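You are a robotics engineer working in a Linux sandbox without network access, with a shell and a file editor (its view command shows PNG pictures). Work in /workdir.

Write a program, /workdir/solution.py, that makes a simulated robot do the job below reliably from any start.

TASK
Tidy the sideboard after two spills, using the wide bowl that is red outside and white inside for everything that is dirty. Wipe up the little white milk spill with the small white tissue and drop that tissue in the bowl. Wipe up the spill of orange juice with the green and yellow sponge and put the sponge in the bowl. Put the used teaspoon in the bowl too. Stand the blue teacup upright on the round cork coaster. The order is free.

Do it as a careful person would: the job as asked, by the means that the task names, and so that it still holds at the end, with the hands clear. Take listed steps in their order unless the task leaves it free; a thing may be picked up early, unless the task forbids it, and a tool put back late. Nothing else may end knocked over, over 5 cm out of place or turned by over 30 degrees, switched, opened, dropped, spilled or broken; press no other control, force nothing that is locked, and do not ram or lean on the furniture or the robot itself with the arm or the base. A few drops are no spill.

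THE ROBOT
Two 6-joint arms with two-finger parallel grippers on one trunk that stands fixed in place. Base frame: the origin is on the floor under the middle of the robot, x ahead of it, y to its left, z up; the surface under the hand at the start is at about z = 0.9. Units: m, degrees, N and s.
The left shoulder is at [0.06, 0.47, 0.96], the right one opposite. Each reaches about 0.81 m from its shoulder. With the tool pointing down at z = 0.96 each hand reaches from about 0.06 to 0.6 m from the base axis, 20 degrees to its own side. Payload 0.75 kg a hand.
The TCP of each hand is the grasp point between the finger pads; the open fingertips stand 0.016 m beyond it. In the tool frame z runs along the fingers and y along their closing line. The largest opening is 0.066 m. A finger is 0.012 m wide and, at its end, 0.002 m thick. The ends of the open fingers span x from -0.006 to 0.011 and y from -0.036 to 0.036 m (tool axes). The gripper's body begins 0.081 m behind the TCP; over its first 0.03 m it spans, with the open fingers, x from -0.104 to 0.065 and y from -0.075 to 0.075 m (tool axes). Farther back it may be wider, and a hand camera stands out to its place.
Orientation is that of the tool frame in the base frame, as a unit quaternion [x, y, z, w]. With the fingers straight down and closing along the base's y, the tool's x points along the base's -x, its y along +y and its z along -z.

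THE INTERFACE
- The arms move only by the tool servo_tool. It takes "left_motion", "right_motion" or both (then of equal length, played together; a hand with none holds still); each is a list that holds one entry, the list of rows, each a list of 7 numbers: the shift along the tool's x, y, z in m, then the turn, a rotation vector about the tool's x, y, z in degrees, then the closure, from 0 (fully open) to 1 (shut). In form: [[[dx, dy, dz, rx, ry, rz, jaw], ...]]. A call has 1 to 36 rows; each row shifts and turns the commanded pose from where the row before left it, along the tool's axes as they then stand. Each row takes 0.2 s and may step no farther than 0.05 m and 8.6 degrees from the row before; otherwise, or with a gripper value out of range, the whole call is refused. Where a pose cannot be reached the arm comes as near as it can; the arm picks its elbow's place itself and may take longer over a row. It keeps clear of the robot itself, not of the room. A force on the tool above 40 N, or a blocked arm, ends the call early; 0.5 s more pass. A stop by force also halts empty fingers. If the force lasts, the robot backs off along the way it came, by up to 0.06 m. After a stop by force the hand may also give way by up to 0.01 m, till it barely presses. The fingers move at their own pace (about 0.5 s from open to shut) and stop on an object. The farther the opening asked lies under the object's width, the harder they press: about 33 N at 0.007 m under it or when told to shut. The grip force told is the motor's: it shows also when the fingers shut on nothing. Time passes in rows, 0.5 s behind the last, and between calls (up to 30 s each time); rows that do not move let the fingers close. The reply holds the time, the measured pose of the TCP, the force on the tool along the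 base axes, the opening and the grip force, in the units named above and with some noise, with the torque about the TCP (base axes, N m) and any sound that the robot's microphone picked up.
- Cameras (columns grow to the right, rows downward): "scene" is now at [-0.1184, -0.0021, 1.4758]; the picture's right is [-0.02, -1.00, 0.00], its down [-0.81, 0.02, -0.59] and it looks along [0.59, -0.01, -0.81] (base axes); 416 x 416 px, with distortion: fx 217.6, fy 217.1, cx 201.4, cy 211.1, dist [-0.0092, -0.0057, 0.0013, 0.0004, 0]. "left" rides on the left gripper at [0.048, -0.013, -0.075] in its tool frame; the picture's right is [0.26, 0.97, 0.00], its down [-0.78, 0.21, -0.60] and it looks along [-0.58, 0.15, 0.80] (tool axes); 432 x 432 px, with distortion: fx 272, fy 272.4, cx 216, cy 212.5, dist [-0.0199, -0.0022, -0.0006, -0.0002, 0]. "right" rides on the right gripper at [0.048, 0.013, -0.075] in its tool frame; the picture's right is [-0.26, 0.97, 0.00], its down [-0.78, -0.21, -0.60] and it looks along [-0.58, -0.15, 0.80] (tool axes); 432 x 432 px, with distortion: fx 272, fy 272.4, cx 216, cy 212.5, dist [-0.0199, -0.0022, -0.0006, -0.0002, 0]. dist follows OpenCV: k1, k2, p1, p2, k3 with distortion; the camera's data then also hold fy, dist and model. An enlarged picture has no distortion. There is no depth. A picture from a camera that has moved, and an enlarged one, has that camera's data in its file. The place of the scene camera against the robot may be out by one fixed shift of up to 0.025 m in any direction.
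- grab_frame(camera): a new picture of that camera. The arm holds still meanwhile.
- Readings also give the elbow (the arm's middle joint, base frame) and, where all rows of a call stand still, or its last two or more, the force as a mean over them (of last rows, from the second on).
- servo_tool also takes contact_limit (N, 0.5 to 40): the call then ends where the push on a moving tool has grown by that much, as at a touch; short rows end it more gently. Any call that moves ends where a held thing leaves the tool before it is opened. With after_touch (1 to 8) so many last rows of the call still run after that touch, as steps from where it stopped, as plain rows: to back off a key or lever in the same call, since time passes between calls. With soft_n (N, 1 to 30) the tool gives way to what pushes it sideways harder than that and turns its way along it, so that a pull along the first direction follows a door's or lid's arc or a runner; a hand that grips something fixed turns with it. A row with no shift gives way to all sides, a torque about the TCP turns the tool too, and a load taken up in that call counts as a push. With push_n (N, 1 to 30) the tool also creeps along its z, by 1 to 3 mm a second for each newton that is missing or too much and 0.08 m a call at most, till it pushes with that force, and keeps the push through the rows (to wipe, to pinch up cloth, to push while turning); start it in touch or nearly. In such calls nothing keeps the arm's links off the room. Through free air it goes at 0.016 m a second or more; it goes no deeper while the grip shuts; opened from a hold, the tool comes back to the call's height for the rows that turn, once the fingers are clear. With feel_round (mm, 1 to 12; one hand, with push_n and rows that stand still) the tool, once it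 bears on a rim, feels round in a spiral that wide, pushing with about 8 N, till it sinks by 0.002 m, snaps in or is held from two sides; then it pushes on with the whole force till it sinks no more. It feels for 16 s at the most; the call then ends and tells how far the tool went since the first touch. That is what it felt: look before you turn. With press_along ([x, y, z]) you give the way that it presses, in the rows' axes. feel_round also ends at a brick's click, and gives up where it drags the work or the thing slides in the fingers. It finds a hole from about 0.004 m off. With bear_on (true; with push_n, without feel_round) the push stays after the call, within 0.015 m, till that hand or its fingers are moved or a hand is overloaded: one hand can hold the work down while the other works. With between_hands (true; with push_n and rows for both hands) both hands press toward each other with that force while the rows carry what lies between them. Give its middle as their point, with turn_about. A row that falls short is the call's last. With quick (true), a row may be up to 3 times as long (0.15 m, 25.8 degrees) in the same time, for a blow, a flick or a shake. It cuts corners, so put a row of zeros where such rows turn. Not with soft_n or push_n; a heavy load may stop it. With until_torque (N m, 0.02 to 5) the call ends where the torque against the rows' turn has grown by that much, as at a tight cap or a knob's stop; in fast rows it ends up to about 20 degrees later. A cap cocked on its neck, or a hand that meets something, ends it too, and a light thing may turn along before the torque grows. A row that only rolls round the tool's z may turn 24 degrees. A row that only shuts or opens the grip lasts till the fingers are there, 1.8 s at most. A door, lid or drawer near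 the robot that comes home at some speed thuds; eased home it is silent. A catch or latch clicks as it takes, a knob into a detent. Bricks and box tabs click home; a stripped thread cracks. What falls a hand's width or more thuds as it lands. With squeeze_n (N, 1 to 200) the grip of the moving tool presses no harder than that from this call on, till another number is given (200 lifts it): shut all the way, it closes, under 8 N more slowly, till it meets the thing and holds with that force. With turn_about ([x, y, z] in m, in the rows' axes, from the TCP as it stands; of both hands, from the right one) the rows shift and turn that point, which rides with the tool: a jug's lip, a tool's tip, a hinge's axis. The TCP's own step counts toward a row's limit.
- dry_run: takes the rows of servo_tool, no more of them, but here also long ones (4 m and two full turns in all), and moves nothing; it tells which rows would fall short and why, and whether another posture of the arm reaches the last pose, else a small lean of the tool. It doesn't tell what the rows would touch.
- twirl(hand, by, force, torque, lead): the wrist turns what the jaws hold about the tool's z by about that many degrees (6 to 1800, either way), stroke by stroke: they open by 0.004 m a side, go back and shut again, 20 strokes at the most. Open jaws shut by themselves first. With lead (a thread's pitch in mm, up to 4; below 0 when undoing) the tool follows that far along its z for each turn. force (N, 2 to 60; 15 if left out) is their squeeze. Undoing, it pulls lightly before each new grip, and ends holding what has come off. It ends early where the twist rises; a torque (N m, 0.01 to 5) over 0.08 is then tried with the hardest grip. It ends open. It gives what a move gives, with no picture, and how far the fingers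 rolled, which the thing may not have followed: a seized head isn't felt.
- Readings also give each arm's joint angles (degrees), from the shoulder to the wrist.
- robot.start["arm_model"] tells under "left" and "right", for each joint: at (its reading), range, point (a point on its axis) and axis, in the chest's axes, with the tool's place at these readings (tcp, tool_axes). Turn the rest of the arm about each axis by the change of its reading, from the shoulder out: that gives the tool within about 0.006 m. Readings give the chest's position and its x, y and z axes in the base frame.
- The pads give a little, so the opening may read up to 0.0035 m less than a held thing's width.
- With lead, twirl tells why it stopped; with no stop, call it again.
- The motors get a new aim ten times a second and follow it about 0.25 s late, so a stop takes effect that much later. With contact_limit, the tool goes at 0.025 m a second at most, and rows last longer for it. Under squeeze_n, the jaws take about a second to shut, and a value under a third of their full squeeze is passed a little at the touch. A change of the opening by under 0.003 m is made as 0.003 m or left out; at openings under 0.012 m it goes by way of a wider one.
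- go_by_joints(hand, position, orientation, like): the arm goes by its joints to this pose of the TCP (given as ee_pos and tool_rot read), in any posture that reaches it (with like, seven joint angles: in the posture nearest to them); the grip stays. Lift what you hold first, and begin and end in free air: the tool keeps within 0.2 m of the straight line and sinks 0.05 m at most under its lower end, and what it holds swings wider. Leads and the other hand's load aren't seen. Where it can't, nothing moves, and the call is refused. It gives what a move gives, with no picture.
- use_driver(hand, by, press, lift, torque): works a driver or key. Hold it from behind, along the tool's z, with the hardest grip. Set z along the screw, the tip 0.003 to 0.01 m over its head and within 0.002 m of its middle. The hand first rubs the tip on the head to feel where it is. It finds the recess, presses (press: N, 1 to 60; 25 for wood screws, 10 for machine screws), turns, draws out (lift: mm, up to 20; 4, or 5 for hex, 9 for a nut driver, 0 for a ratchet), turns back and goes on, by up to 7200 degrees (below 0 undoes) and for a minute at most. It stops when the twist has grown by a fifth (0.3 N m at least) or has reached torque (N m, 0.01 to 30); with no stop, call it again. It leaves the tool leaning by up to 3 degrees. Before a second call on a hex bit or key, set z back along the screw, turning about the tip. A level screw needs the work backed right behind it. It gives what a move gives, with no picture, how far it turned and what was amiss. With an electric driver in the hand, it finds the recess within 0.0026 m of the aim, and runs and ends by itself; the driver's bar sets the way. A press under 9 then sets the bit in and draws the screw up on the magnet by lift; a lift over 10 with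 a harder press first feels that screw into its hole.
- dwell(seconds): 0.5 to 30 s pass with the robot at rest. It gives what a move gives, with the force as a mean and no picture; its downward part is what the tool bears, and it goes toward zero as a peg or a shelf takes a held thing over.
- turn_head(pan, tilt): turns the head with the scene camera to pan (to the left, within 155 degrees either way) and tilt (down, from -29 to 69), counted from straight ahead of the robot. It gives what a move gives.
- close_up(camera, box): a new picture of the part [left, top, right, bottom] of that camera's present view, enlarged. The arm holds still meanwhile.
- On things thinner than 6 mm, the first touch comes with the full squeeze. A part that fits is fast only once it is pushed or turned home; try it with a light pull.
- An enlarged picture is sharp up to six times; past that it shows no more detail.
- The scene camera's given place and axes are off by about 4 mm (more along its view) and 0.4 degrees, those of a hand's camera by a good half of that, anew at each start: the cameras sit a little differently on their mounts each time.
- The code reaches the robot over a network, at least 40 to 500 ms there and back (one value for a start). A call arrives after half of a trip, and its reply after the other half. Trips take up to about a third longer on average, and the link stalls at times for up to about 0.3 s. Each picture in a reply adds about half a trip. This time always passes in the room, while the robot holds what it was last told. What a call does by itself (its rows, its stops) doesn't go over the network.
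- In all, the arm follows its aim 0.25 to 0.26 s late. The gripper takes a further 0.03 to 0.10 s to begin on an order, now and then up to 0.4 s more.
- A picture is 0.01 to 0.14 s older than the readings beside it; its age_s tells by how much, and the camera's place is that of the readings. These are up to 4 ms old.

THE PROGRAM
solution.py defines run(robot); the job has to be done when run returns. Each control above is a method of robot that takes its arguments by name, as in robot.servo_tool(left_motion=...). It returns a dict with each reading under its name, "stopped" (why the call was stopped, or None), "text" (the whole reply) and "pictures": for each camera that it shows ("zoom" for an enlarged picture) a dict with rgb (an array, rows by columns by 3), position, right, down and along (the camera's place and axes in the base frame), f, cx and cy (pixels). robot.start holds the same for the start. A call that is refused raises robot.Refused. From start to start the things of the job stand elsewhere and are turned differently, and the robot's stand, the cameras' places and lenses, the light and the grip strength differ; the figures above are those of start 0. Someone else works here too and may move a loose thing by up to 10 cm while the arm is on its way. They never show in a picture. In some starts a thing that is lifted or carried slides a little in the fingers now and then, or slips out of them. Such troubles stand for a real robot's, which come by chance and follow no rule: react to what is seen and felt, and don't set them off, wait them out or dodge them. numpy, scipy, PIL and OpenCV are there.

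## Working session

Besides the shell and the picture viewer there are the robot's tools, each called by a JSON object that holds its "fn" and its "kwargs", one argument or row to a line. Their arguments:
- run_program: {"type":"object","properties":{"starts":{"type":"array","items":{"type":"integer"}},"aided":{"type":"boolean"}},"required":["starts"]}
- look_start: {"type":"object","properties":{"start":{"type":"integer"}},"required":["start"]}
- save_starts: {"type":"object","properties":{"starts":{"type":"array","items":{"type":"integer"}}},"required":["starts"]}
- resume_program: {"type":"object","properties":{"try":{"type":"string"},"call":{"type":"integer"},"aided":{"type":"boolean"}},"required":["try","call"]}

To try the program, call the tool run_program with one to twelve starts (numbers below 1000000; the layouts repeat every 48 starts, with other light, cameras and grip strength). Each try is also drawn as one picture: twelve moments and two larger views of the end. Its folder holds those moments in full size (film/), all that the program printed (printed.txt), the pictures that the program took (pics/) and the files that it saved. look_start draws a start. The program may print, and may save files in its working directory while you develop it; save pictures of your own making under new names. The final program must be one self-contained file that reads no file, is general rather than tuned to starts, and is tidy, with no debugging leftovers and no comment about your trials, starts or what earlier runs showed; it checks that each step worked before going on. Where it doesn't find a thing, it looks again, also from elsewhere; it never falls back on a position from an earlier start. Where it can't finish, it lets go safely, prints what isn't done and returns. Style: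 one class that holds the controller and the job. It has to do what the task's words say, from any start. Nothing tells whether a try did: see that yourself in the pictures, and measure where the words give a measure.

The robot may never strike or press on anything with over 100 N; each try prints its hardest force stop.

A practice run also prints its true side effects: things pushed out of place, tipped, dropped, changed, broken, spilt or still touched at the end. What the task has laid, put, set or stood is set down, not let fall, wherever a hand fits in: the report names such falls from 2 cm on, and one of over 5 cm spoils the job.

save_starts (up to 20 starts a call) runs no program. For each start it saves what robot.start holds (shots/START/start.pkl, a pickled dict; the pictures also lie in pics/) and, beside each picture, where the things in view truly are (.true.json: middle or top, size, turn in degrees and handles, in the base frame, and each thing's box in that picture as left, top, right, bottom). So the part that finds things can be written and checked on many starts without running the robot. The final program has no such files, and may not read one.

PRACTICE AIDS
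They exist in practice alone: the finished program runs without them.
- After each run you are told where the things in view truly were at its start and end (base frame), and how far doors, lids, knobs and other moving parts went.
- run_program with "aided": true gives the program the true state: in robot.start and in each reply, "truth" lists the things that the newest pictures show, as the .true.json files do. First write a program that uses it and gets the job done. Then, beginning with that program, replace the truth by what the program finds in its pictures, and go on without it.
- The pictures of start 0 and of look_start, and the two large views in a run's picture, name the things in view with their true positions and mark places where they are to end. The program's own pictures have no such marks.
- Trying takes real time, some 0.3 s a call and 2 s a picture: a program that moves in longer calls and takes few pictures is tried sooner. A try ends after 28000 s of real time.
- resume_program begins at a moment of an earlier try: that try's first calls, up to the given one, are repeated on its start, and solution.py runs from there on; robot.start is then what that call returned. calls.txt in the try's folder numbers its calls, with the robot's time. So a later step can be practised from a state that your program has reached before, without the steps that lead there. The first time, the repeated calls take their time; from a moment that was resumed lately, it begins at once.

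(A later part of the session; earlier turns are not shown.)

View /tmp/a.png

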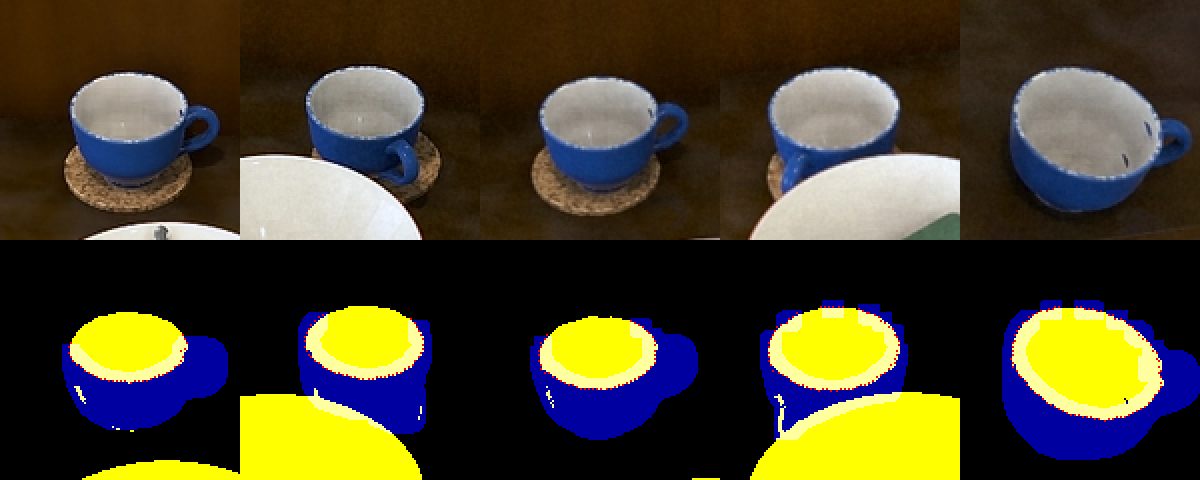

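```bash
cd /workdir && wc -l src/*.py && cat build.sh && cat src/a_head.py src/b_arm.py
```

```text
   90 src/a_head.py
  298 src/b_arm.py
  252 src/c_vision.py
  109 src/d_things.py
  174 src/e_look.py
  415 src/f_job.py
 1338 total
#!/bin/sh
cd /workdir; cat src/a_head.py src/b_arm.py src/c_vision.py src/d_things.py src/e_look.py src/f_job.py > clean.py
if [ "$1" = final ]; then cp clean.py solution.py; else cat clean.py exp/dev.py $1 > solution.py; fi
python -m py_compile solution.py && (python -m pyflakes clean.py 2>/dev/null; wc -l clean.py)
"""Tidies the sideboard after two spills.

The head camera finds the things, the hand cameras calibrate each arm against them, and every
grasp, stroke and path is chosen by its reach and clearance in a model of the sideboard.

A pose is [x, y, z, heading, roll, lean] of the true TCP. With no roll or lean the fingers point
down and the hand camera looks along the heading. Roll tips the fingers to the left, lean forward.
"""
from itertools import product
from types import SimpleNamespace

import cv2
import numpy as np
from scipy import ndimage
from scipy.linalg import circulant
from scipy.optimize import least_squares
from scipy.spatial.transform import Rotation

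TABLE = 0.9
TABLE_DEPTH = 0.45
UP = np.array([0.0, 0.0, 1.0])
DEG = np.pi / 180
COMPASS = np.arange(0, 360, 10) * DEG

SHOULDER = {"left": np.array([0.06, 0.47, 0.96]), "right": np.array([0.06, -0.47, 0.96])}
UPPER_ARM, FOREARM, HAND, FINGERTIP, SPAN = 0.306, 0.3, 0.2, 0.016, 0.066
REST = {"left": np.array([0.17, 0.66, 1.16, 60 * DEG, 0, 0]),
        "right": np.array([0.17, -0.66, 1.16, -60 * DEG, 0, 0])}
DOWN = Rotation.from_quat([0, 1, 0, 0])
# Balls (x, y, z, radius) in the tool frame that cover one shut finger and the rest of the hand.
FINGER_BALLS = np.array([[0.002, 0.001, 0.009, 0.007], [0.002, 0.004, -0.004, 0.01],
                         [0, 0.008, -0.02, 0.013], [0, 0.013, -0.04, 0.017], [0, 0.017, -0.062, 0.02]])
HAND_BALLS = np.array([[0, -0.052, -0.103, 0.03], [0, 0.052, -0.103, 0.03], [0, 0, -0.11, 0.038],
                       [0.051, 0, -0.08, 0.03], [-0.078, 0, -0.107, 0.034],
                       [0, 0, -0.155, 0.045], [0, 0, -0.2, 0.045]])

# Level outlines that can be fitted: colour, height, half length, half width, corner radius.
SHAPES = {"bowl": ("white", 0.985, 0.0942, 0.0942, 0.0942),
          "cup": ("pale", 0.962, 0.0432, 0.0432, 0.0432),
          "coaster": ("orange", 0.905, 0.05, 0.05, 0.05),
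          "sponge": ("green", 0.93, 0.0487, 0.0337, 0.01)}
# The bowl's wall from foot to rim (out, up), and the radius and height of the other things.
BOWL_WALL = np.array([0.065, 0.077])
BULK = {"cup": (0.044, 0.065), "coaster": (0.05, 0.006), "sponge": (0.052, 0.032),
        "tissue": (0.05, 0.012), "spoon": (0.05, 0.012)}
# White things in the warm light of the room, with no colour cast.
WHITE = np.array([1.04, 1.01, 0.95])
JUG_RADIUS, JUG_REACH = 0.064, 0.115
# How well a place must match a spoon: to find one, and to confirm one that was found there.
SPOON_FOUND, SPOON_CONFIRMED = 0.32, 0.26
LEAD_LIMIT = np.repeat([0.035, 5 * DEG], 3)
# The wrist is never sent farther than this from the shoulder.
FULL_STRETCH = 0.593
# Shut jaws hold something while they stay open by more than this.
HELD_OPENING = 0.0005
# A pose or a path that strains the arm or crowds a thing more than this is not used.
TOO_TIGHT = 60
# The strain that is accepted to spare the cup a stop on its way.
RELAY_PRICE = 22
# How large the errors may be: of the six joints, of a whole arm, and of one hand-camera view.
ARM_SPREAD = np.r_[np.array([0.7, 0.9, 1.1, 2.5, 2.5, 2.5, 0.3, 0.3, 0.3]) * DEG, 0.002, 0.002, 0.003]
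VIEW_SPREAD = np.repeat([0.3 * DEG, 0.002], 3)
# How much larger or smaller than its shape a thing may look to a camera.
OUTLINE_SPREAD = 0.0008
# The top-down chart of the sideboard: its first cell, cell size and number of cells in x and y.
CHART_ORIGIN, CELL, CHART_SIZE = np.array([0.12, -0.9]), 0.0015, (520, 1300)


class SideboardJob:
    """The controller of both arms and the job that they do."""

    def __init__(self, robot):
        self.robot = robot
        self.state = dict(robot.start)
        self.errors = {"scene": np.zeros(6), "left": np.zeros(12), "right": np.zeros(12)}
        self.command = {side: self.reading(side) for side in SHOULDER}
        self.lead = {side: np.zeros(6) for side in SHOULDER}
        self.jaw = {side: 1 - min(self.state[side + "_opening"] / SPAN, 1) for side in SHOULDER}
        self.load = {side: None for side in SHOULDER}
        self.front, self.back, self.tall, self.jugs = 0.2, 0.75, np.ones(CHART_SIZE), []
        self.whites, self.scene, self.wide = {}, None, None
        self.things, self.seen, self.spills, self.handles = {}, {}, {}, []
        self.sightings, self.marks = [], {}
        self.handled, self.wiped, self.binned, self.troubles = set(), set(), set(), {}

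    def call(self, control, **arguments):
        reply = getattr(self.robot, control)(**arguments)
        self.state.update(reply)
        return reply

    # ------------------------------------------------------------------ geometry of the arms

    @staticmethod
    def toward(heading):
        return np.stack([np.cos(heading), np.sin(heading), np.zeros_like(heading, float)], -1)

    @staticmethod
    def apart(first, second):
        """The distance of two places, seen from above."""
        return np.linalg.norm(np.subtract(first[:2], second[:2]))

    @staticmethod
    def grid(*degrees):
        """All combinations of these angles in radians, one row for each kind of angle."""
        return np.array(list(product(*degrees))).T * DEG

    @staticmethod
    def wrap(angle):
        return (angle + np.pi) % (2 * np.pi) - np.pi

    @staticmethod
    def bearing(side, points):
        """The direction from the shoulder to each point."""
        offset = np.asarray(points)[..., :2] - SHOULDER[side][:2]
        return np.arctan2(offset[..., 1], offset[..., 0])

    @staticmethod
    def frame(poses):
        """The tool's rotation at each pose."""
        return Rotation.from_euler("ZXY", np.asarray(poses, float)[..., 3:] * [1, 1, -1]) * DOWN

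    @staticmethod
    def pose_of(position, turn):
        return np.r_[position, (turn * DOWN.inv()).as_euler("ZXY") * [1, 1, -1]]

    @staticmethod
    def shifted(poses, offset):
        poses = np.array(poses, float)
        poses[..., :3] += offset
        return poses

    def placing(self, point, target, angles):
        """The poses with these angles that bring a point of the tool frame to the target."""
        angles = np.atleast_2d(angles)
        return np.c_[target - self.frame(np.c_[0 * angles, angles]).apply(point), angles]

    def leaning_out(self, side, target, headings, tilts):
        """Heading, roll and lean for each heading and each tilt of the fingers away from the shoulder."""
        heading, tilt = np.array(list(product(headings, tilts))).T
        away = self.bearing(side, target) - heading
        return np.c_[heading, np.arctan(np.tan(tilt) * np.sin(away)), np.arcsin(np.sin(tilt) * np.cos(away))]

    @staticmethod
    def linkage(side, position, turn):
        """The elbow, the wrist and the six joint axes that bring the tool there."""
        fingers = turn.apply(UP)
        wrist = position - HAND * fingers
        span = wrist - SHOULDER[side]
        distance = np.linalg.norm(span, axis=-1, keepdims=True)
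        hinge = np.cross(UP, span)
        hinge /= np.linalg.norm(hinge, axis=-1, keepdims=True)
        along = np.minimum((UPPER_ARM ** 2 - FOREARM ** 2 + distance ** 2) / (2 * distance), UPPER_ARM)
        rise = np.sqrt(UPPER_ARM ** 2 - along ** 2)
        elbow = SHOULDER[side] + (along * span + rise * np.cross(span, hinge)) / distance
        forearm = (wrist - elbow) / np.linalg.norm(wrist - elbow, axis=-1, keepdims=True)
        bend = np.cross(forearm, fingers)
        bend /= np.linalg.norm(bend, axis=-1, keepdims=True) + 1e-9
        return elbow, wrist, (UP, hinge, hinge, forearm, bend, fingers)

    def error_basis(self, side, position, turn):
        """How the tool turns and shifts with an offset of each joint, and with a fixed error."""
        elbow, wrist, axes = self.linkage(side, position, turn)
        pivots = (SHOULDER[side], SHOULDER[side], elbow, wrist, wrist, wrist)
        return np.c_[np.array([np.r_[a, np.cross(a, position - p)] for a, p in zip(axes, pivots)]).T, np.eye(6)]

    def reading(self, side):
        return np.array(self.state[side + "_ee_pos"]), Rotation.from_quat(self.state[side + "_tool_rot"])

    def pose(self, side):
        """Where the tool truly is."""
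        position, turn = self.reading(side)
        error = self.error_basis(side, position, turn) @ self.errors[side]
        return self.pose_of(position + error[3:], Rotation.from_rotvec(error[:3]) * turn)

    def balls(self, side, poses, opening, load=None):
        """Centres and radii of balls that cover the fingers, a load, the hand and the arm."""
        poses = np.atleast_2d(poses)
        turn = self.frame(poses)
        finger = FINGER_BALLS + [0, opening / 2, 0, 0]
        tool = np.r_[finger, finger * [1, -1, 1, 1], load.balls if load else np.empty((0, 4)), HAND_BALLS]
        elbow, wrist, _ = self.linkage(side, poses[:, :3], turn)
        share = np.linspace(0.15, 1, 6)[:, None]
        centres = np.concatenate([poses[:, None, :3] + np.einsum("nij,kj->nki", turn.as_matrix(), tool[:, :3]),
                                  wrist[:, None] + share * (elbow - wrist)[:, None],
                                  elbow[:, None] + share * (SHOULDER[side] - elbow)[:, None]], 1)
        return centres, np.r_[tool[:, 3], np.full(12, 0.04)]

    # ------------------------------------------------------------------ reach and clearance

    def gaps(self, centres, radii, ignore):
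        """For each obstacle, how far each ball is from it."""
        flat, z = centres[..., :2], centres[..., 2]

        def column(place, radius, top):
            out, over = np.linalg.norm(flat - place, axis=-1) - radius, z - top
            return np.hypot(np.maximum(out, 0), np.maximum(over, 0)) + np.minimum(np.maximum(out, over), 0) - radii

        yield self.sample(self.tall, flat) - radii
        for jug in self.jugs:
            yield column(jug, np.where(z > TABLE + 0.07, JUG_REACH, JUG_RADIUS), TABLE + 0.34)
        for name, spot in self.things.items():
            if name in ignore:
                continue
            if name == "bowl":
                wall = np.stack([np.linalg.norm(flat - spot[:2], axis=-1) - 0.03, z - TABLE - 0.008], -1)
                share = np.clip(wall @ BOWL_WALL / (BOWL_WALL @ BOWL_WALL), 0, 1)
                yield np.linalg.norm(wall - share[..., None] * BOWL_WALL, axis=-1) - radii
            else:
                yield column(spot[:2], BULK[name][0], TABLE + BULK[name][1])
        if "cup" in self.things and "handle" not in ignore:
            for handle in self.handles:
                yield column(self.things["cup"][:2] + 0.057 * self.toward(handle)[:2], 0.012, TABLE + 0.058)

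    def strain(self, side, poses, opening, load=None, ignore=(), margin=0.02):
        """How awkward each pose is: near the arm's limits, or near something."""
        poses = np.atleast_2d(poses)
        turn = self.frame(poses)
        error = self.error_basis(side, *self.reading(side))[:3] @ self.errors[side]
        read = Rotation.from_rotvec(-error) * turn
        elbow, wrist, (_, hinge, _, forearm, bend, fingers) = self.linkage(side, poses[:, :3], read)

        def angle(a, b):
            return np.arccos(np.clip((a * b).sum(-1), -1, 1)) / DEG

        distance, pitch = np.linalg.norm(wrist - SHOULDER[side], axis=1), angle(forearm, fingers)
        excess = [(distance - 0.545) / 0.008, (distance - 0.578) / 0.0015, (0.2 - distance) / 0.01,
                  (pitch - 114) / 1.2, (28 - pitch) / 2.2,
                  (angle(hinge, bend) - 90) / 6, (angle(bend, read.apply([0, 1, 0])) - 150) / 2.5,
                  (angle(UP, (elbow - SHOULDER[side]) / UPPER_ARM) - 73) / 0.8]
        centres, radii = self.balls(side, poses, opening, load)
        excess += [(margin - gap.min(1)) / margin * 5 for gap in self.gaps(centres, radii, ignore)]
        body = -12 - len(HAND_BALLS)
        excess.append((0.015 - (centres[:, body:, 2] - radii[body:] - TABLE).min(1)) / 0.003)
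        return (np.maximum(excess, 0) ** 2).sum(0)

    def path(self, side, stops, count):
        """Poses along the stops, swinging round the shoulder, with that many to each leg."""
        polar = np.array(stops, float)
        bearings = self.bearing(side, polar)
        polar[:, 0] = np.linalg.norm(polar[:, :2] - SHOULDER[side][:2], axis=1)
        polar[:, 1], polar[:, 3] = bearings, self.wrap(polar[:, 3] - bearings)
        steps = np.linspace(0, len(polar) - 1, count * (len(polar) - 1) + 1)
        radius, bearing, z, yaw, roll, lean = (np.interp(steps, np.arange(len(polar)), c) for c in polar.T)
        return np.c_[SHOULDER[side][0] + radius * np.cos(bearing), SHOULDER[side][1] + radius * np.sin(bearing),
                     z, bearing + yaw, roll, lean]

    def route(self, side, goal, opening, ignore):
        """The stops of a short, low and clear way to the goal."""
        ends = np.array([self.pose(side), goal])
        bearings = self.bearing(side, ends)
        radii = np.linalg.norm(ends[:, :2] - SHOULDER[side][:2], axis=1)
        load, ways = self.load[side], []
        turns = [(0, 1), (0, 0), (1, 1)]
        for radius, rise, turn in product((None, 0.22, 0.3, 0.38, 0.46, 0.54), (0, 0.04, 0.08, 0.13, 0.2), turns):
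            vias = ends[list(turn)]
            vias[:, 3] += bearings - bearings[list(turn)]
            reach = radii if radius is None else np.full(2, radius)
            vias[:, :2] = SHOULDER[side][:2] + reach[:, None] * np.c_[np.cos(bearings), np.sin(bearings)]
            vias[:, 2] = np.maximum(ends[:, 2].min() + rise, ends[:, 2] if not load else 0)
            ways.append(np.array([ends[0], *vias, ends[1]]))
            if not (load and load.name == "cup"):
                ways.append(ways[-1] * [[1] * 6, [1] * 4 + [0] * 2, [1] * 4 + [0] * 2, [1] * 6])
        paths = np.array([self.path(side, way, 14) for way in ways])
        strain = self.strain(side, paths.reshape(-1, 6), opening, load, ignore, 0.035).reshape(len(ways), -1)
        steps = np.linalg.norm(np.diff(paths[..., :3], axis=1), axis=2) + 0.002
        aloft = (paths[:, 1:, 2] - TABLE) * 40 + np.maximum(self.front + 0.07 - paths[:, 1:, 0], 0) * 600
        cost = (steps * (8 + 4 * strain[:, 1:] + (aloft if load else 0))).sum(1) + strain.max(1)
        best = cost.argmin()
        if strain[best].max() > TOO_TIGHT + strain[best, [0, -1]].max():
            raise RuntimeError("there is no clear way for the %s arm" % side)
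        return ways[best]

    # ------------------------------------------------------------------ motion

    def follow(self, side, poses):
        """Sends the tool through the poses, led by what makes up for the joints' lag.

        Tells whether it went all the way; raises where the load is lost or the arm meets something.
        """
        position, turn = self.command[side]
        rows, reached = [], []
        for pose in poses:
            error = self.error_basis(side, pose[:3], self.frame(pose)) @ self.errors[side]
            aim = Rotation.from_rotvec(self.lead[side][3:] - error[:3]) * self.frame(pose)
            span = pose[:3] - error[3:] + self.lead[side][:3] - aim.apply(HAND * UP) - SHOULDER[side]
            span *= min(FULL_STRETCH / np.linalg.norm(span), 1)
            shift, twist = SHOULDER[side] + span + aim.apply(HAND * UP) - position, (turn.inv() * aim).as_rotvec()
            parts = int(max(np.linalg.norm(shift) / 0.045, np.linalg.norm(twist) / (8 * DEG))) + 1
            for _ in range(parts):
                rows.append(np.r_[turn.inv().apply(shift / parts), twist / parts / DEG, self.jaw[side]].tolist())
                position, turn = position + shift / parts, turn * Rotation.from_rotvec(twist / parts)
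                reached.append((position, turn))
        for first in range(0, len(rows), 36):
            reply = self.call("servo_tool", **{side + "_motion": [rows[first:first + 36]]})
            self.command[side] = reached[:first + 36][-1]
            cut_short = reply["stopped"] or "out of reach" in reply["text"]
            if cut_short:
                self.command[side], self.lead[side] = self.reading(side), np.zeros(6)
                break
        load = self.load[side]
        if load and not self.holds(side):
            self.unload(side)
            raise RuntimeError("the %s slipped out of the hand" % load.name)
        if reply["stopped"] and "held thing" not in reply["stopped"]:
            raise RuntimeError("the %s arm met something" % side)
        return not cut_short

    def sweep(self, side, poses, pace):
        """Follows a line of poses at that many metres a row, and takes it up again after a false alarm."""
        poses = np.array(poses, float)
        poses[:, 3] = np.unwrap(poses[:, 3])
        steps = np.diff(poses, axis=0)
        rows = np.maximum(np.linalg.norm(steps[:, :3], axis=1) / pace, np.linalg.norm(steps[:, 3:], axis=1) / (6 * DEG))
        rows = np.r_[0, np.cumsum(rows + 1e-6)]
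        marks = np.linspace(0, rows[-1], int(rows[-1]) + 2)[1:]
        poses = np.array([np.interp(marks, rows, column) for column in poses.T]).T
        for _ in range(6):
            if self.follow(side, poses):
                return
            poses = poses[np.linalg.norm(self.miss(side, poses) * [1, 1, 1, 0.1, 0.1, 0.1], axis=1).argmin():]
        raise RuntimeError("the %s arm keeps stopping" % side)

    def miss(self, side, poses):
        """The shift and the turn from the tool to these poses."""
        now = self.pose(side)
        return np.concatenate([poses[..., :3] - now[:3], (self.frame(poses) * self.frame(now).inv()).as_rotvec()], -1)

    def settle(self, side, pose, axes=(1, 1, 1), tries=2):
        """Leads the command on until the tool is at the pose, along the given axes."""
        for _ in range(tries):
            miss = self.miss(side, pose) * [*axes, 1, 1, 1]
            if np.linalg.norm(miss[:3]) < 0.002:
                break
            self.lead[side] = np.clip(self.lead[side] + miss, -LEAD_LIMIT, LEAD_LIMIT)
            self.follow(side, [pose])

    def line(self, side, goal, pace=0.015):
        self.sweep(side, [self.pose(side), goal], pace)

    def travel(self, side, goal, ignore=()):
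        opening = max(self.state[side + "_opening"], SPAN * (1 - self.jaw[side]))
        stops = self.route(side, goal, opening, ignore)
        self.lead[side] = np.zeros(6)
        self.sweep(side, self.path(side, stops, 12), 0.025 if self.load[side] else 0.04)

    def descend(self, side, goal, feel=0.0):
        """Comes straight down to the goal, or up to feel further, and rests lightly on what it meets.

        The tool trails its command by the joints' friction; a touch makes it trail by more.
        """
        self.settle(side, self.shifted(goal, (self.pose(side)[2] - goal[2]) * UP), (1, 1, 0), 1)
        aim = self.shifted(goal, min(0.012 + feel / 2, self.pose(side)[2] - goal[2]) * UP)
        self.line(side, aim, 0.01)
        free = max(self.pose(side)[2] - aim[2] - self.lead[side][2], 0.004)
        for _ in range(15):
            if self.pose(side)[2] < goal[2] - feel + 0.001:
                self.lead[side][2] += aim[2] - self.pose(side)[2]
                return
            aim[2] -= min(0.005, self.pose(side)[2] - goal[2] + feel + 0.001)
            lead = self.lead[side] + self.miss(side, aim) * [0.5, 0.5, 0, 0.5, 0.5, 0.5]
            self.lead[side] = np.clip(lead, -LEAD_LIMIT, LEAD_LIMIT)
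            self.follow(side, [aim])
            if self.pose(side)[2] - aim[2] - self.lead[side][2] > free + 0.007:
                break
        self.lead[side][2] = 0.0
        self.follow(side, [self.shifted(aim, (self.pose(side)[2] - aim[2]) * UP)])

    def grip(self, side, jaw, **options):
        self.jaw[side] = jaw
        self.call("servo_tool", **{side + "_motion": [[[0, 0, 0, 0, 0, 0, jaw]] * 4]}, **options)

    def holds(self, side):
        return self.state[side + "_opening"] > HELD_OPENING

    def lift(self, side, height):
        """Raises the tool, and draws it back where the arm is at full stretch."""
        now = self.pose(side)
        back = -self.toward(self.bearing(side, now))
        ways = np.array([self.shifted(now, height * UP + k * back) for k in (0, 0.02, 0.04, 0.07)])
        load = self.load[side]
        strain = self.strain(side, ways, self.state[side + "_opening"], load, ("cup", "handle", "coaster"))
        self.lead[side] = np.r_[self.lead[side][:2], 0.005, self.lead[side][3:]]
        self.sweep(side, [now, self.shifted(now, 0.4 * height * UP), ways[(strain + np.arange(4)).argmin()]], 0.012)

    def rest(self, side):
        if np.linalg.norm(self.miss(side, REST[side])[:3]) > 0.04:
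            self.travel(side, REST[side])
```

```bash
cd /workdir && cat src/c_vision.py src/d_things.py
```

```text
    # ------------------------------------------------------------------ pictures

    def view_of(self, picture, camera):
        """A picture without distortion and colour cast, with its camera and what the arms hide."""
        lens = np.array([[picture["f"], 0, picture["cx"]],
                         [0, picture.get("fy", picture["f"]), picture["cy"]], [0, 0, 1]])
        rgb = picture["rgb"]
        if "dist" in picture:
            rgb = cv2.undistort(rgb, lens, np.array(picture["dist"], float))
        rgb = rgb.astype(np.float32)
        smooth = cv2.GaussianBlur(rgb, (0, 0), 1.5)
        high, low = smooth.max(2), smooth.min(2)
        whites = smooth[(high > 150) & (high < 250) & (low > 0.62 * high)]
        if len(whites) > self.whites.get(camera, (2000,))[0]:
            self.whites[camera] = len(whites), np.median(whites / whites.mean(1, keepdims=True), 0)
        view = SimpleNamespace(
            camera=camera, lens=lens, rgb=rgb * np.float32(WHITE / self.whites.get(camera, (0, WHITE))[1]),
            place=np.array(picture["position"], float),
            axes=np.array([picture["right"], picture["down"], picture["along"]], float).T)
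        view.pivot, view.basis = view.place, np.eye(6)
        if camera != "scene":
            view.pivot, turn = self.reading(camera)
            view.basis = self.error_basis(camera, view.pivot, turn)
        view.hidden = self.hidden_by_arms(view)
        view.masks = self.colour_masks(view)
        return view

    def hidden_by_arms(self, view):
        hidden = np.zeros(view.rgb.shape[:2], np.uint8)
        place, axes = self.camera_pose(view)
        for side in SHOULDER:
            centres, radii = self.balls(side, self.pose(side), self.state[side + "_opening"])
            margin = 0.003 if side == view.camera else 0.015
            for centre, radius in zip(centres[0], radii + margin):
                if (centre - place) @ axes[:, 2] > 1.2 * radius:
                    sight = (centre - place) / np.linalg.norm(centre - place)
                    across = np.cross(sight, axes[:, 1])
                    across /= np.linalg.norm(across)
                    ring = self.circle([0, 0], 1.1 * radius, 0)[:, :2] @ [across, np.cross(sight, across)]
                    ring = centre + ring
                    if ((ring - place) @ axes[:, 2]).min() > 0.003:
                        cv2.fillConvexPoly(hidden, self.project(view, ring).astype(np.int32), 1)
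        return hidden > 0

    @staticmethod
    def colour_masks(view):
        smooth = cv2.GaussianBlur(view.rgb, (0, 0), 0.8)
        red, green, blue = cv2.split(smooth)
        high, low = smooth.max(2), smooth.min(2)
        return {"white": (low > 0.65 * high) & (high > 125),
                "pale": (low > 0.65 * high) & (high > 90),
                "green": (green > 1.25 * red + 3) & (green > 1.15 * blue),
                "yellow": (red > 80) & (green > 0.8 * red) & (green < 1.1 * red) & (blue < 0.6 * green),
                "orange": (red > 105) & (red > 1.15 * green) & (blue < 0.75 * red) & (blue > 0.25 * red),
                "blue": (blue > 1.5 * red + 12) & (green > 1.3 * red) & (blue > 1.25 * green),
                "near blue": cv2.dilate(np.uint8((blue > 1.12 * red + 4) & (blue > 45)), np.ones((9, 9))) > 0,
                "purple": (blue > 1.6 * green + 4) & (red > 0.95 * green),
                "brown": red > 1.35 * blue + 2,
                "board": red > 3 * blue}

    def camera_pose(self, view, error=None):
        """Where the camera truly was: its given pose, turned about the pivot and shifted."""
        if error is None:
            error = view.basis @ self.errors[view.camera]
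        turn = Rotation.from_rotvec(error[:3]).as_matrix()
        return view.pivot + turn @ (view.place - view.pivot) + error[3:], turn @ view.axes

    def project(self, view, points):
        place, axes = self.camera_pose(view)
        pixels = (np.atleast_2d(points) - place) @ axes @ view.lens.T
        return pixels[:, :2] / np.maximum(pixels[:, 2:], 1e-3)

    def ground(self, view, pixels, height, error=None):
        """Where the rays through these pixels meet the level at that height."""
        place, axes = self.camera_pose(view, error)
        rays = np.c_[pixels, np.ones(len(pixels))] @ np.linalg.inv(view.lens).T @ axes.T
        return place[:2] + rays[:, :2] * (height - place[2]) / np.minimum(rays[:, 2:], -1e-3)

    def chart(self, view, image, height):
        """The image as seen from straight above, rows along x and columns along y."""
        place, axes = self.camera_pose(view)
        cells = np.array([[0, CELL, CHART_ORIGIN[0] - place[0]],
                          [CELL, 0, CHART_ORIGIN[1] - place[1]], [0, 0, height - place[2]]])
        warp = view.lens @ axes.T @ cells
        chart = cv2.warpPerspective(image.astype(np.float32), warp, CHART_SIZE[::-1],
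                                    flags=cv2.INTER_LINEAR | cv2.WARP_INVERSE_MAP)
        rows, columns = np.ogrid[:CHART_SIZE[0], :CHART_SIZE[1]]
        chart[warp[2, 0] * columns + warp[2, 1] * rows + warp[2, 2] < 0.02] = 0
        return chart

    @staticmethod
    def sample(chart, points):
        cells = (np.asarray(points)[..., :2] - CHART_ORIGIN) / CELL
        return ndimage.map_coordinates(chart, np.moveaxis(cells, -1, 0), order=1, mode="nearest")

    @staticmethod
    def places(mask):
        return CHART_ORIGIN + CELL * np.argwhere(mask)

    @staticmethod
    def circle(centre, radius, height):
        angles = np.linspace(0, 2 * np.pi, 24, endpoint=False)
        return np.c_[centre[0] + radius * np.cos(angles), centre[1] + radius * np.sin(angles),
                     np.full(24, height)]

    def silhouette(self, view, name, grow):
        """The pixels that a known thing, grown by that much, covers."""
        covered = np.zeros(view.rgb.shape[:2], np.uint8)
        if name in self.things:
            _, top, length, width, corner = SHAPES[name]
            x, y, yaw = self.things[name]
            ring = self.circle([0, 0], corner + grow, 0)[:, :2]
            ring += np.sign(ring) * [length - corner, width - corner]
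            ring = ring @ [self.toward(yaw)[:2], self.toward(yaw + np.pi / 2)[:2]]
            foot = {"bowl": 0.45, "cup": 0.75}.get(name, 1)
            points = np.r_[np.c_[ring + [x, y], np.full(24, top)],
                           np.c_[foot * ring + [x, y], np.full(24, TABLE)]]
            place, axes = self.camera_pose(view)
            points = points[(points - place) @ axes[:, 2] > 0.02]
            if len(points):
                cv2.fillConvexPoly(covered, cv2.convexHull(self.project(view, points).astype(np.int32)), 1)
        return covered > 0

    # ------------------------------------------------------------------ things with a known outline

    @staticmethod
    def outlines(view, mask):
        """For each blob: its edge to a fraction of a pixel, points just inside, and its contour."""
        mask = cv2.morphologyEx(mask.astype(np.uint8), cv2.MORPH_OPEN, np.ones((3, 3), np.uint8))
        for contour in cv2.findContours(mask, cv2.RETR_EXTERNAL, cv2.CHAIN_APPROX_NONE)[0]:
            if cv2.contourArea(contour) < 150:
                continue
            edge = ndimage.gaussian_filter1d(contour[:, 0].astype(float), 2.5, axis=0, mode="wrap")
            along = np.roll(edge, -1, 0) - np.roll(edge, 1, 0)
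            out = np.c_[-along[:, 1], along[:, 0]] / (np.linalg.norm(along, axis=1)[:, None] + 1e-9)
            across = edge[:, None] + out[:, None] * np.arange(-4, 4.1, 0.5)[:, None]
            colours = cv2.remap(view.rgb, across.astype(np.float32), None, cv2.INTER_LINEAR,
                                borderMode=cv2.BORDER_REPLICATE)
            outer = colours[:, -2:].mean(1)
            contrast = colours[:, :2].mean(1) - outer
            inside = np.einsum("nkc,nc->nk", colours - outer[:, None], contrast)
            inside = np.clip(inside / ((contrast ** 2).sum(1)[:, None] + 1e-6), 0, 1)
            edge = edge + out * (0.5 * inside.sum(1) - 4.25)[:, None]
            columns, rows = contour[:, 0].T
            seen = ((np.minimum(rows, columns) > 4) & (rows < mask.shape[0] - 5)
                    & (columns < mask.shape[1] - 5) & (np.linalg.norm(contrast, axis=1) > 15))
            seen &= ~(view.hidden[rows, columns] & (np.ptp(outer, axis=1) < 0.25 * outer.max(1)))
            chosen = np.flatnonzero(seen)[::1 + seen.sum() // 120]
            if len(chosen) > 15:
                yield edge[chosen], (edge - 2 * out)[chosen], contour

    @staticmethod
    def beyond(name, spots, points):
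        """How far each point lies outside the thing's outline, for each spot (x, y, yaw) of it."""
        _, _, length, width, corner = SHAPES[name]
        spots = np.asarray(spots)[..., None, :]
        dx, dy = points[:, 0] - spots[..., 0], points[:, 1] - spots[..., 1]
        cos, sin = np.cos(spots[..., 2]), np.sin(spots[..., 2])
        u = np.abs(dx * cos + dy * sin) - (length - corner)
        v = np.abs(dy * cos - dx * sin) - (width - corner)
        return np.hypot(np.maximum(u, 0), np.maximum(v, 0)) + np.minimum(np.maximum(u, v), 0) - corner

    def fit_outline(self, name, edge, inner):
        """The spot where the outline fits most edge points, and which points those are."""
        _, _, length, width, _ = SHAPES[name]
        low, high = edge.min(0) - width / 2, edge.max(0) + width / 2
        yaws = np.arange(0, np.pi, 10 * DEG) if length > width else [0.0]
        spots = np.stack(np.meshgrid(np.arange(low[0], high[0], 0.006), np.arange(low[1], high[1], 0.006),
                                     yaws), -1).reshape(-1, 3)
        gaps = self.beyond(name, spots, edge)
        facing = self.beyond(name, spots, inner) < gaps
        best = (np.maximum(1 - (gaps / 0.009) ** 2, 0) * facing).sum(1).argmax()
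        fits = facing[best] & (np.abs(gaps[best]) < 0.012)

        def misfit(guess):
            return np.r_[self.beyond(name, guess[:3], edge[fits]) - guess[3], guess[3] * 0.5]

        guess = least_squares(misfit, np.r_[spots[best], 0], loss="cauchy", f_scale=0.002, max_nfev=20,
                              bounds=([-9, -9, -9, -0.005], [9, 9, 9, 0.005])).x
        return guess[:3], fits & (np.abs(self.beyond(name, guess[:3], edge) - guess[3]) < 0.004)

    def sight(self, view, name):
        """The best match of the bowl, cup, coaster or sponge in a view, or None."""
        colour, height, length, _, _ = SHAPES[name]
        mask, best = view.masks[colour], None
        if name == "coaster":
            mask = mask & ~self.silhouette(view, "bowl", -0.002)
        for pixels, inner, contour in self.outlines(view, mask):
            edge = self.ground(view, pixels, height)
            near = (edge[:, 0] > self.front - 0.08) & (edge[:, 0] < self.back + 0.04) & (np.abs(edge[:, 1]) < 0.9)
            if name == "cup":
                near &= ndimage.map_coordinates(view.masks["near blue"], pixels.T[::-1], order=0)
            if near.sum() < 15 or not length < np.ptp(edge[near], axis=0).max() < 0.5:
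                continue
            pixels, edge = pixels[near], edge[near]
            spot, fits = self.fit_outline(name, edge, self.ground(view, inner[near], height))
            around = np.arctan2(*(edge[fits] - spot[:2]).T) % (2 * np.pi)
            cover = len(set((around / (15 * DEG)).astype(int))) / 24
            if (best is None or cover > best.cover) and self.looks_like(view, name, spot, cover, contour):
                best = SimpleNamespace(name=name, view=view, spot=spot, pixels=pixels[fits], cover=cover)
        return best

    def looks_like(self, view, name, spot, cover, contour):
        if name == "coaster":
            blob = cv2.drawContours(np.zeros(view.hidden.shape, np.uint8), [contour], 0, 1, -1)
            core = cv2.erode(blob, np.ones((7, 7), np.uint8)) > 0
            grey = view.rgb[..., 1]
            speckle = np.abs(cv2.GaussianBlur(grey, (0, 0), 0.7) - cv2.medianBlur(grey, 5))[core]
            return cover > 0.25 and core.sum() > 30 and (cover > 0.8 or speckle.mean() > 0.012 * grey[core].mean())
        if name == "cup":
            blue = self.places(self.chart(view, view.masks["blue"], SHAPES[name][1]) > 0.5)
            return cover > 0.55 and (np.linalg.norm(blue - spot[:2], axis=1) < 0.08).sum() > 8
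        return cover > (0.3 if name == "bowl" else 0.55)

    # ------------------------------------------------------------------ calibration

    def calibrate(self):
        """Fits the errors of the head camera and the arms so that all these outlines agree.

        Each sighting has a mark: those with the same mark show the same thing at the same spot.
        """
        sightings = self.sightings
        views = list({id(s.view): s.view for s in sightings}.values())
        marks = {s.mark: s.spot for s in sightings[::-1]}
        spread = {"scene": np.repeat([0.5 * DEG, 0.012], 3), "left": ARM_SPREAD, "right": ARM_SPREAD}
        start = dict(self.errors, **{str(id(v)): np.zeros(6) for v in views if v.camera != "scene"}, **marks)
        spread.update({key: VIEW_SPREAD for key in start if key.isdigit()})
        for key in product(self.errors, SHAPES):
            start[key], spread[key] = np.zeros(1), np.full(1, OUTLINE_SPREAD)
        ends = np.cumsum([len(v) for v in start.values()])
        slot = {key: np.arange(end - len(start[key]), end) for key, end in zip(start, ends)}
        values = np.concatenate(list(start.values()))
        prior = np.concatenate([spread.get(key, np.full(3, np.inf)) for key in start]) ** -2.0
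        for scale in (0.01, 0.005, 0.002, 0.001, 0.001, 0.001):
            matrix, gradient = np.diag(prior + 1.0), prior * values
            for s in sightings:
                chain = np.zeros((10, len(values)))
                chain[:6, slot[s.view.camera]] = s.view.basis
                if s.view.camera != "scene":
                    chain[:6, slot[str(id(s.view))]] = np.eye(6)
                chain[6:, np.r_[slot[s.mark], slot[s.view.camera, s.name]]] = np.eye(4)
                height = SHAPES[s.name][1]
                gaps = np.array([self.beyond(s.name, v[6:9], self.ground(s.view, s.pixels, height, v[:6])) - v[9]
                                 for v in chain @ values + np.r_[np.zeros((1, 10)), 1e-5 * np.eye(10)]])
                slopes = ((gaps[1:] - gaps[0]) / 1e-5).T @ chain
                weights = 10 * s.cover / len(s.pixels) / (scale ** 2 + gaps[0] ** 2)
                matrix += slopes.T @ (weights[:, None] * slopes)
                gradient += slopes.T @ (weights * gaps[0])
            values = values - np.linalg.solve(matrix, gradient)
        self.errors = {camera: values[slot[camera]] for camera in self.errors}
        for s in sightings:
            s.spot = values[slot[s.mark]]

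    # ------------------------------------------------------------------ the sideboard and the other things

    def map_room(self, view):
        """Finds the sideboard's edges and charts the distance to all that stands tall on it."""
        xs, ys = (CHART_ORIGIN[k] + CELL * np.arange(CHART_SIZE[k]) for k in (0, 1))
        middle = np.abs(ys) < 0.35
        seen = self.chart(view, ~view.hidden, TABLE)[:, middle].sum(1)
        brown = self.chart(view, view.masks["brown"] & ~view.hidden, TABLE)[:, middle].sum(1)
        self.front = xs[np.argmin(np.cumsum(brown - 0.5 * seen))]
        self.back = self.front + TABLE_DEPTH
        cloth = ndimage.binary_opening(self.chart(view, view.masks["purple"], TABLE + 0.03) > 0.5, iterations=4)
        tall = cloth & (xs > self.front + 0.1)[:, None] | (xs > self.back)[:, None]
        self.tall = CELL * (ndimage.distance_transform_edt(~tall) - ndimage.distance_transform_edt(tall))
        self.jugs = self.find_jugs(view)

    def find_jugs(self, view):
        """Steel jugs show as grey bands before the brown backboard, and end where they stand."""
        eye = self.camera_pose(view)[0][:2]
        angles = np.arange(-60, 60, 0.25) * DEG
        rays = np.c_[np.cos(angles), np.sin(angles)]
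        board = eye + ((self.back - eye[0]) / rays[:, 0] * np.linspace(1.04, 1.2, 9)[:, None])[..., None] * rays
        steel = ~(view.masks["board"] | view.masks["purple"] | view.hidden) & (view.rgb.max(2) > 8)
        columns, rows = self.project(view, np.c_[board.reshape(-1, 2), np.full(board.size // 2, TABLE)]).T
        band = ndimage.map_coordinates(steel, [rows, columns], order=0).reshape(9, -1).mean(0) > 0.5
        shine = self.chart(view, view.rgb[..., 2], TABLE)
        jugs = []
        for (run,) in ndimage.find_objects(ndimage.label(ndimage.binary_closing(band, iterations=4))[0]):
            bearing = angles[run].mean()
            if np.ptp(angles[run]) > 3.5 * DEG:
                ranges = np.arange(self.front + 0.1 - eye[0], self.back - eye[0], 0.003) / np.cos(bearing)
                fan = rays[np.abs(angles - bearing) < 2 * DEG]
                profile = np.log(self.sample(shine, eye + ranges[:, None, None] * fan).mean(1) + 8)
                foot = ranges[ndimage.gaussian_filter1d(profile, 3, order=1).argmax()]
                jugs.append(eye + (foot + JUG_RADIUS) * self.toward(bearing)[:2])
        return jugs

    def open_table(self, view):
        """The chart of where the view shows the sideboard's top, or something flat on it."""
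        covered = view.hidden | view.masks["blue"] | view.masks["purple"]
        for name in SHAPES:
            covered = covered | self.silhouette(view, name, 0.008 if name in ("bowl", "cup") else 0.005)
        inside = ndimage.binary_erosion(ndimage.binary_fill_holes(view.rgb.max(2) > 0), iterations=3)
        shown = self.chart(view, ~covered & inside, TABLE) > 0.99
        shown[:int((self.front + 0.03 - CHART_ORIGIN[0]) / CELL)] = False
        shown &= self.tall > 0.01
        eye = self.camera_pose(view)[0][:2]
        for jug in self.jugs:
            ends = (np.array([jug, jug + 2 * (jug - eye)]) - CHART_ORIGIN)[:, ::-1] / CELL
            shown &= cv2.line(np.ones(CHART_SIZE, np.uint8), *ends.astype(int), 0, int(0.19 / CELL)) > 0
        return shown

    def patches(self, view, colour, shown):
        """Flat patches of a colour, the largest first, with how crisp their edges are."""
        mask = ndimage.binary_opening((self.chart(view, view.masks[colour], TABLE) > 0.5) & shown, iterations=2)
        rgb = self.chart(view, view.rgb, TABLE)
        light = rgb.mean(2)
        labels = ndimage.label(mask)[0]
        found = []
        for label in np.flatnonzero(np.bincount(labels.ravel()) * CELL ** 2 > 2e-4)[1:]:
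            blob = np.uint8(labels == label)
            depth = cv2.distanceTransform(blob, cv2.DIST_L2, 5) * CELL
            around = cv2.distanceTransform(1 - blob, cv2.DIST_L2, 5) * CELL
            rim = (around > 0.002) & (around < 0.006)
            if (rim & shown).any():
                found.append(SimpleNamespace(
                    points=self.places(blob), distance=around, area=blob.sum() * CELL ** 2, radius=depth.max(),
                    middle=self.places(depth > 0.7 * depth.max()).mean(0), whole=shown[rim].mean(),
                    colour=np.median(rgb[blob > 0], 0), glare=ndimage.binary_dilation(mask & (around > 0.01), iterations=4),
                    crisp=1 - np.median(light[rim & shown]) / np.median(light[blob > 0]),
                    mottle=light[depth > 0.45 * depth.max()].std() / light[blob > 0].mean()))
        return sorted(found, key=lambda patch: -patch.area)

    def find_spoon(self, view, shown, near=None):
        """The spoon is a glinting oval with a thin, long handle that slopes down from its neck."""
        rgb = cv2.GaussianBlur(self.chart(view, view.rgb, TABLE + 0.008), (0, 0), 0.7)
        shown = ndimage.binary_erosion(shown, iterations=2)
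        rgb = rgb[tuple(ndimage.distance_transform_edt(~shown, return_distances=False, return_indices=True))]
        ground, beside = (np.float32(cv2.medianBlur(np.uint8(np.clip(rgb, 0, 255)), size)) for size in (31, 15))
        glint = np.maximum(rgb - ground, 0)[..., 2] + 0.7 * np.maximum(ground - rgb, 0)[..., 0]
        glint = np.minimum(glint / (0.35 * ground.mean(2) + 12), 1) * shown
        ovals = cv2.GaussianBlur(glint, (0, 0), 6) - 1.3 * cv2.GaussianBlur(glint, (0, 0), 20)
        streaks = np.minimum(2 * np.abs(np.log((rgb + 10) / (beside + 10))).max(2), 1) * shown
        streaks = cv2.GaussianBlur(streaks, (0, 0), 1)
        peaks = (ovals == cv2.dilate(ovals, np.ones((15, 15)))) & (ovals > 0.1)
        heads = self.places(peaks)[np.argsort(-ovals[peaks])]
        heads = heads[:12] if near is None else heads[np.linalg.norm(heads - near[:2], axis=1) < 0.07]
        heads = (heads[:, None] + np.array(list(product(np.arange(-3, 4) * 0.003, repeat=2)))).reshape(-1, 2)
        angles = np.arange(0, 2 * np.pi, 2 * DEG)
        along = self.toward(angles)[:, :2]
        eye = self.camera_pose(view)[0]
        slant = ((heads - eye[:2]) / (eye[2] - TABLE))[:, None, None] * np.linspace(0.004, -0.006, 20)[:, None]
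        line = heads[:, None, None] + along[:, None] * np.linspace(0.03, 0.11, 20)[:, None] + slant
        aside = (along[:, ::-1] * [-0.012, 0.012])[:, None]
        flanks = np.maximum(self.sample(streaks, line + aside), self.sample(streaks, line - aside))
        ridge = np.minimum(self.sample(streaks, line) - flanks, 0.5).mean(2)
        scores = np.sqrt(np.maximum(ridge, 0) * np.maximum(self.sample(ovals, heads), 0)[:, None])
        if scores.max(initial=0) < (SPOON_FOUND if near is None else SPOON_CONFIRMED):
            return None
        head, angle = np.unravel_index(scores.argmax(), scores.shape)
        return SimpleNamespace(middle=heads[head] + 0.048 * along[angle], yaw=angles[angle] - np.pi)

    def find_handle(self, view):
        """The direction of the cup's handle, if blue shows beside its body; else None."""
        centre = self.things["cup"][:2]
        blue = view.masks["blue"] & ~self.silhouette(view, "cup", 0.008)
        offsets = self.places(self.chart(view, blue, TABLE + 0.047) > 0.5) - centre
        offsets = offsets[np.linalg.norm(offsets, axis=1) < 0.085]
        return np.arctan2(*offsets.mean(0)[::-1]) if len(offsets) > 8 else None
```

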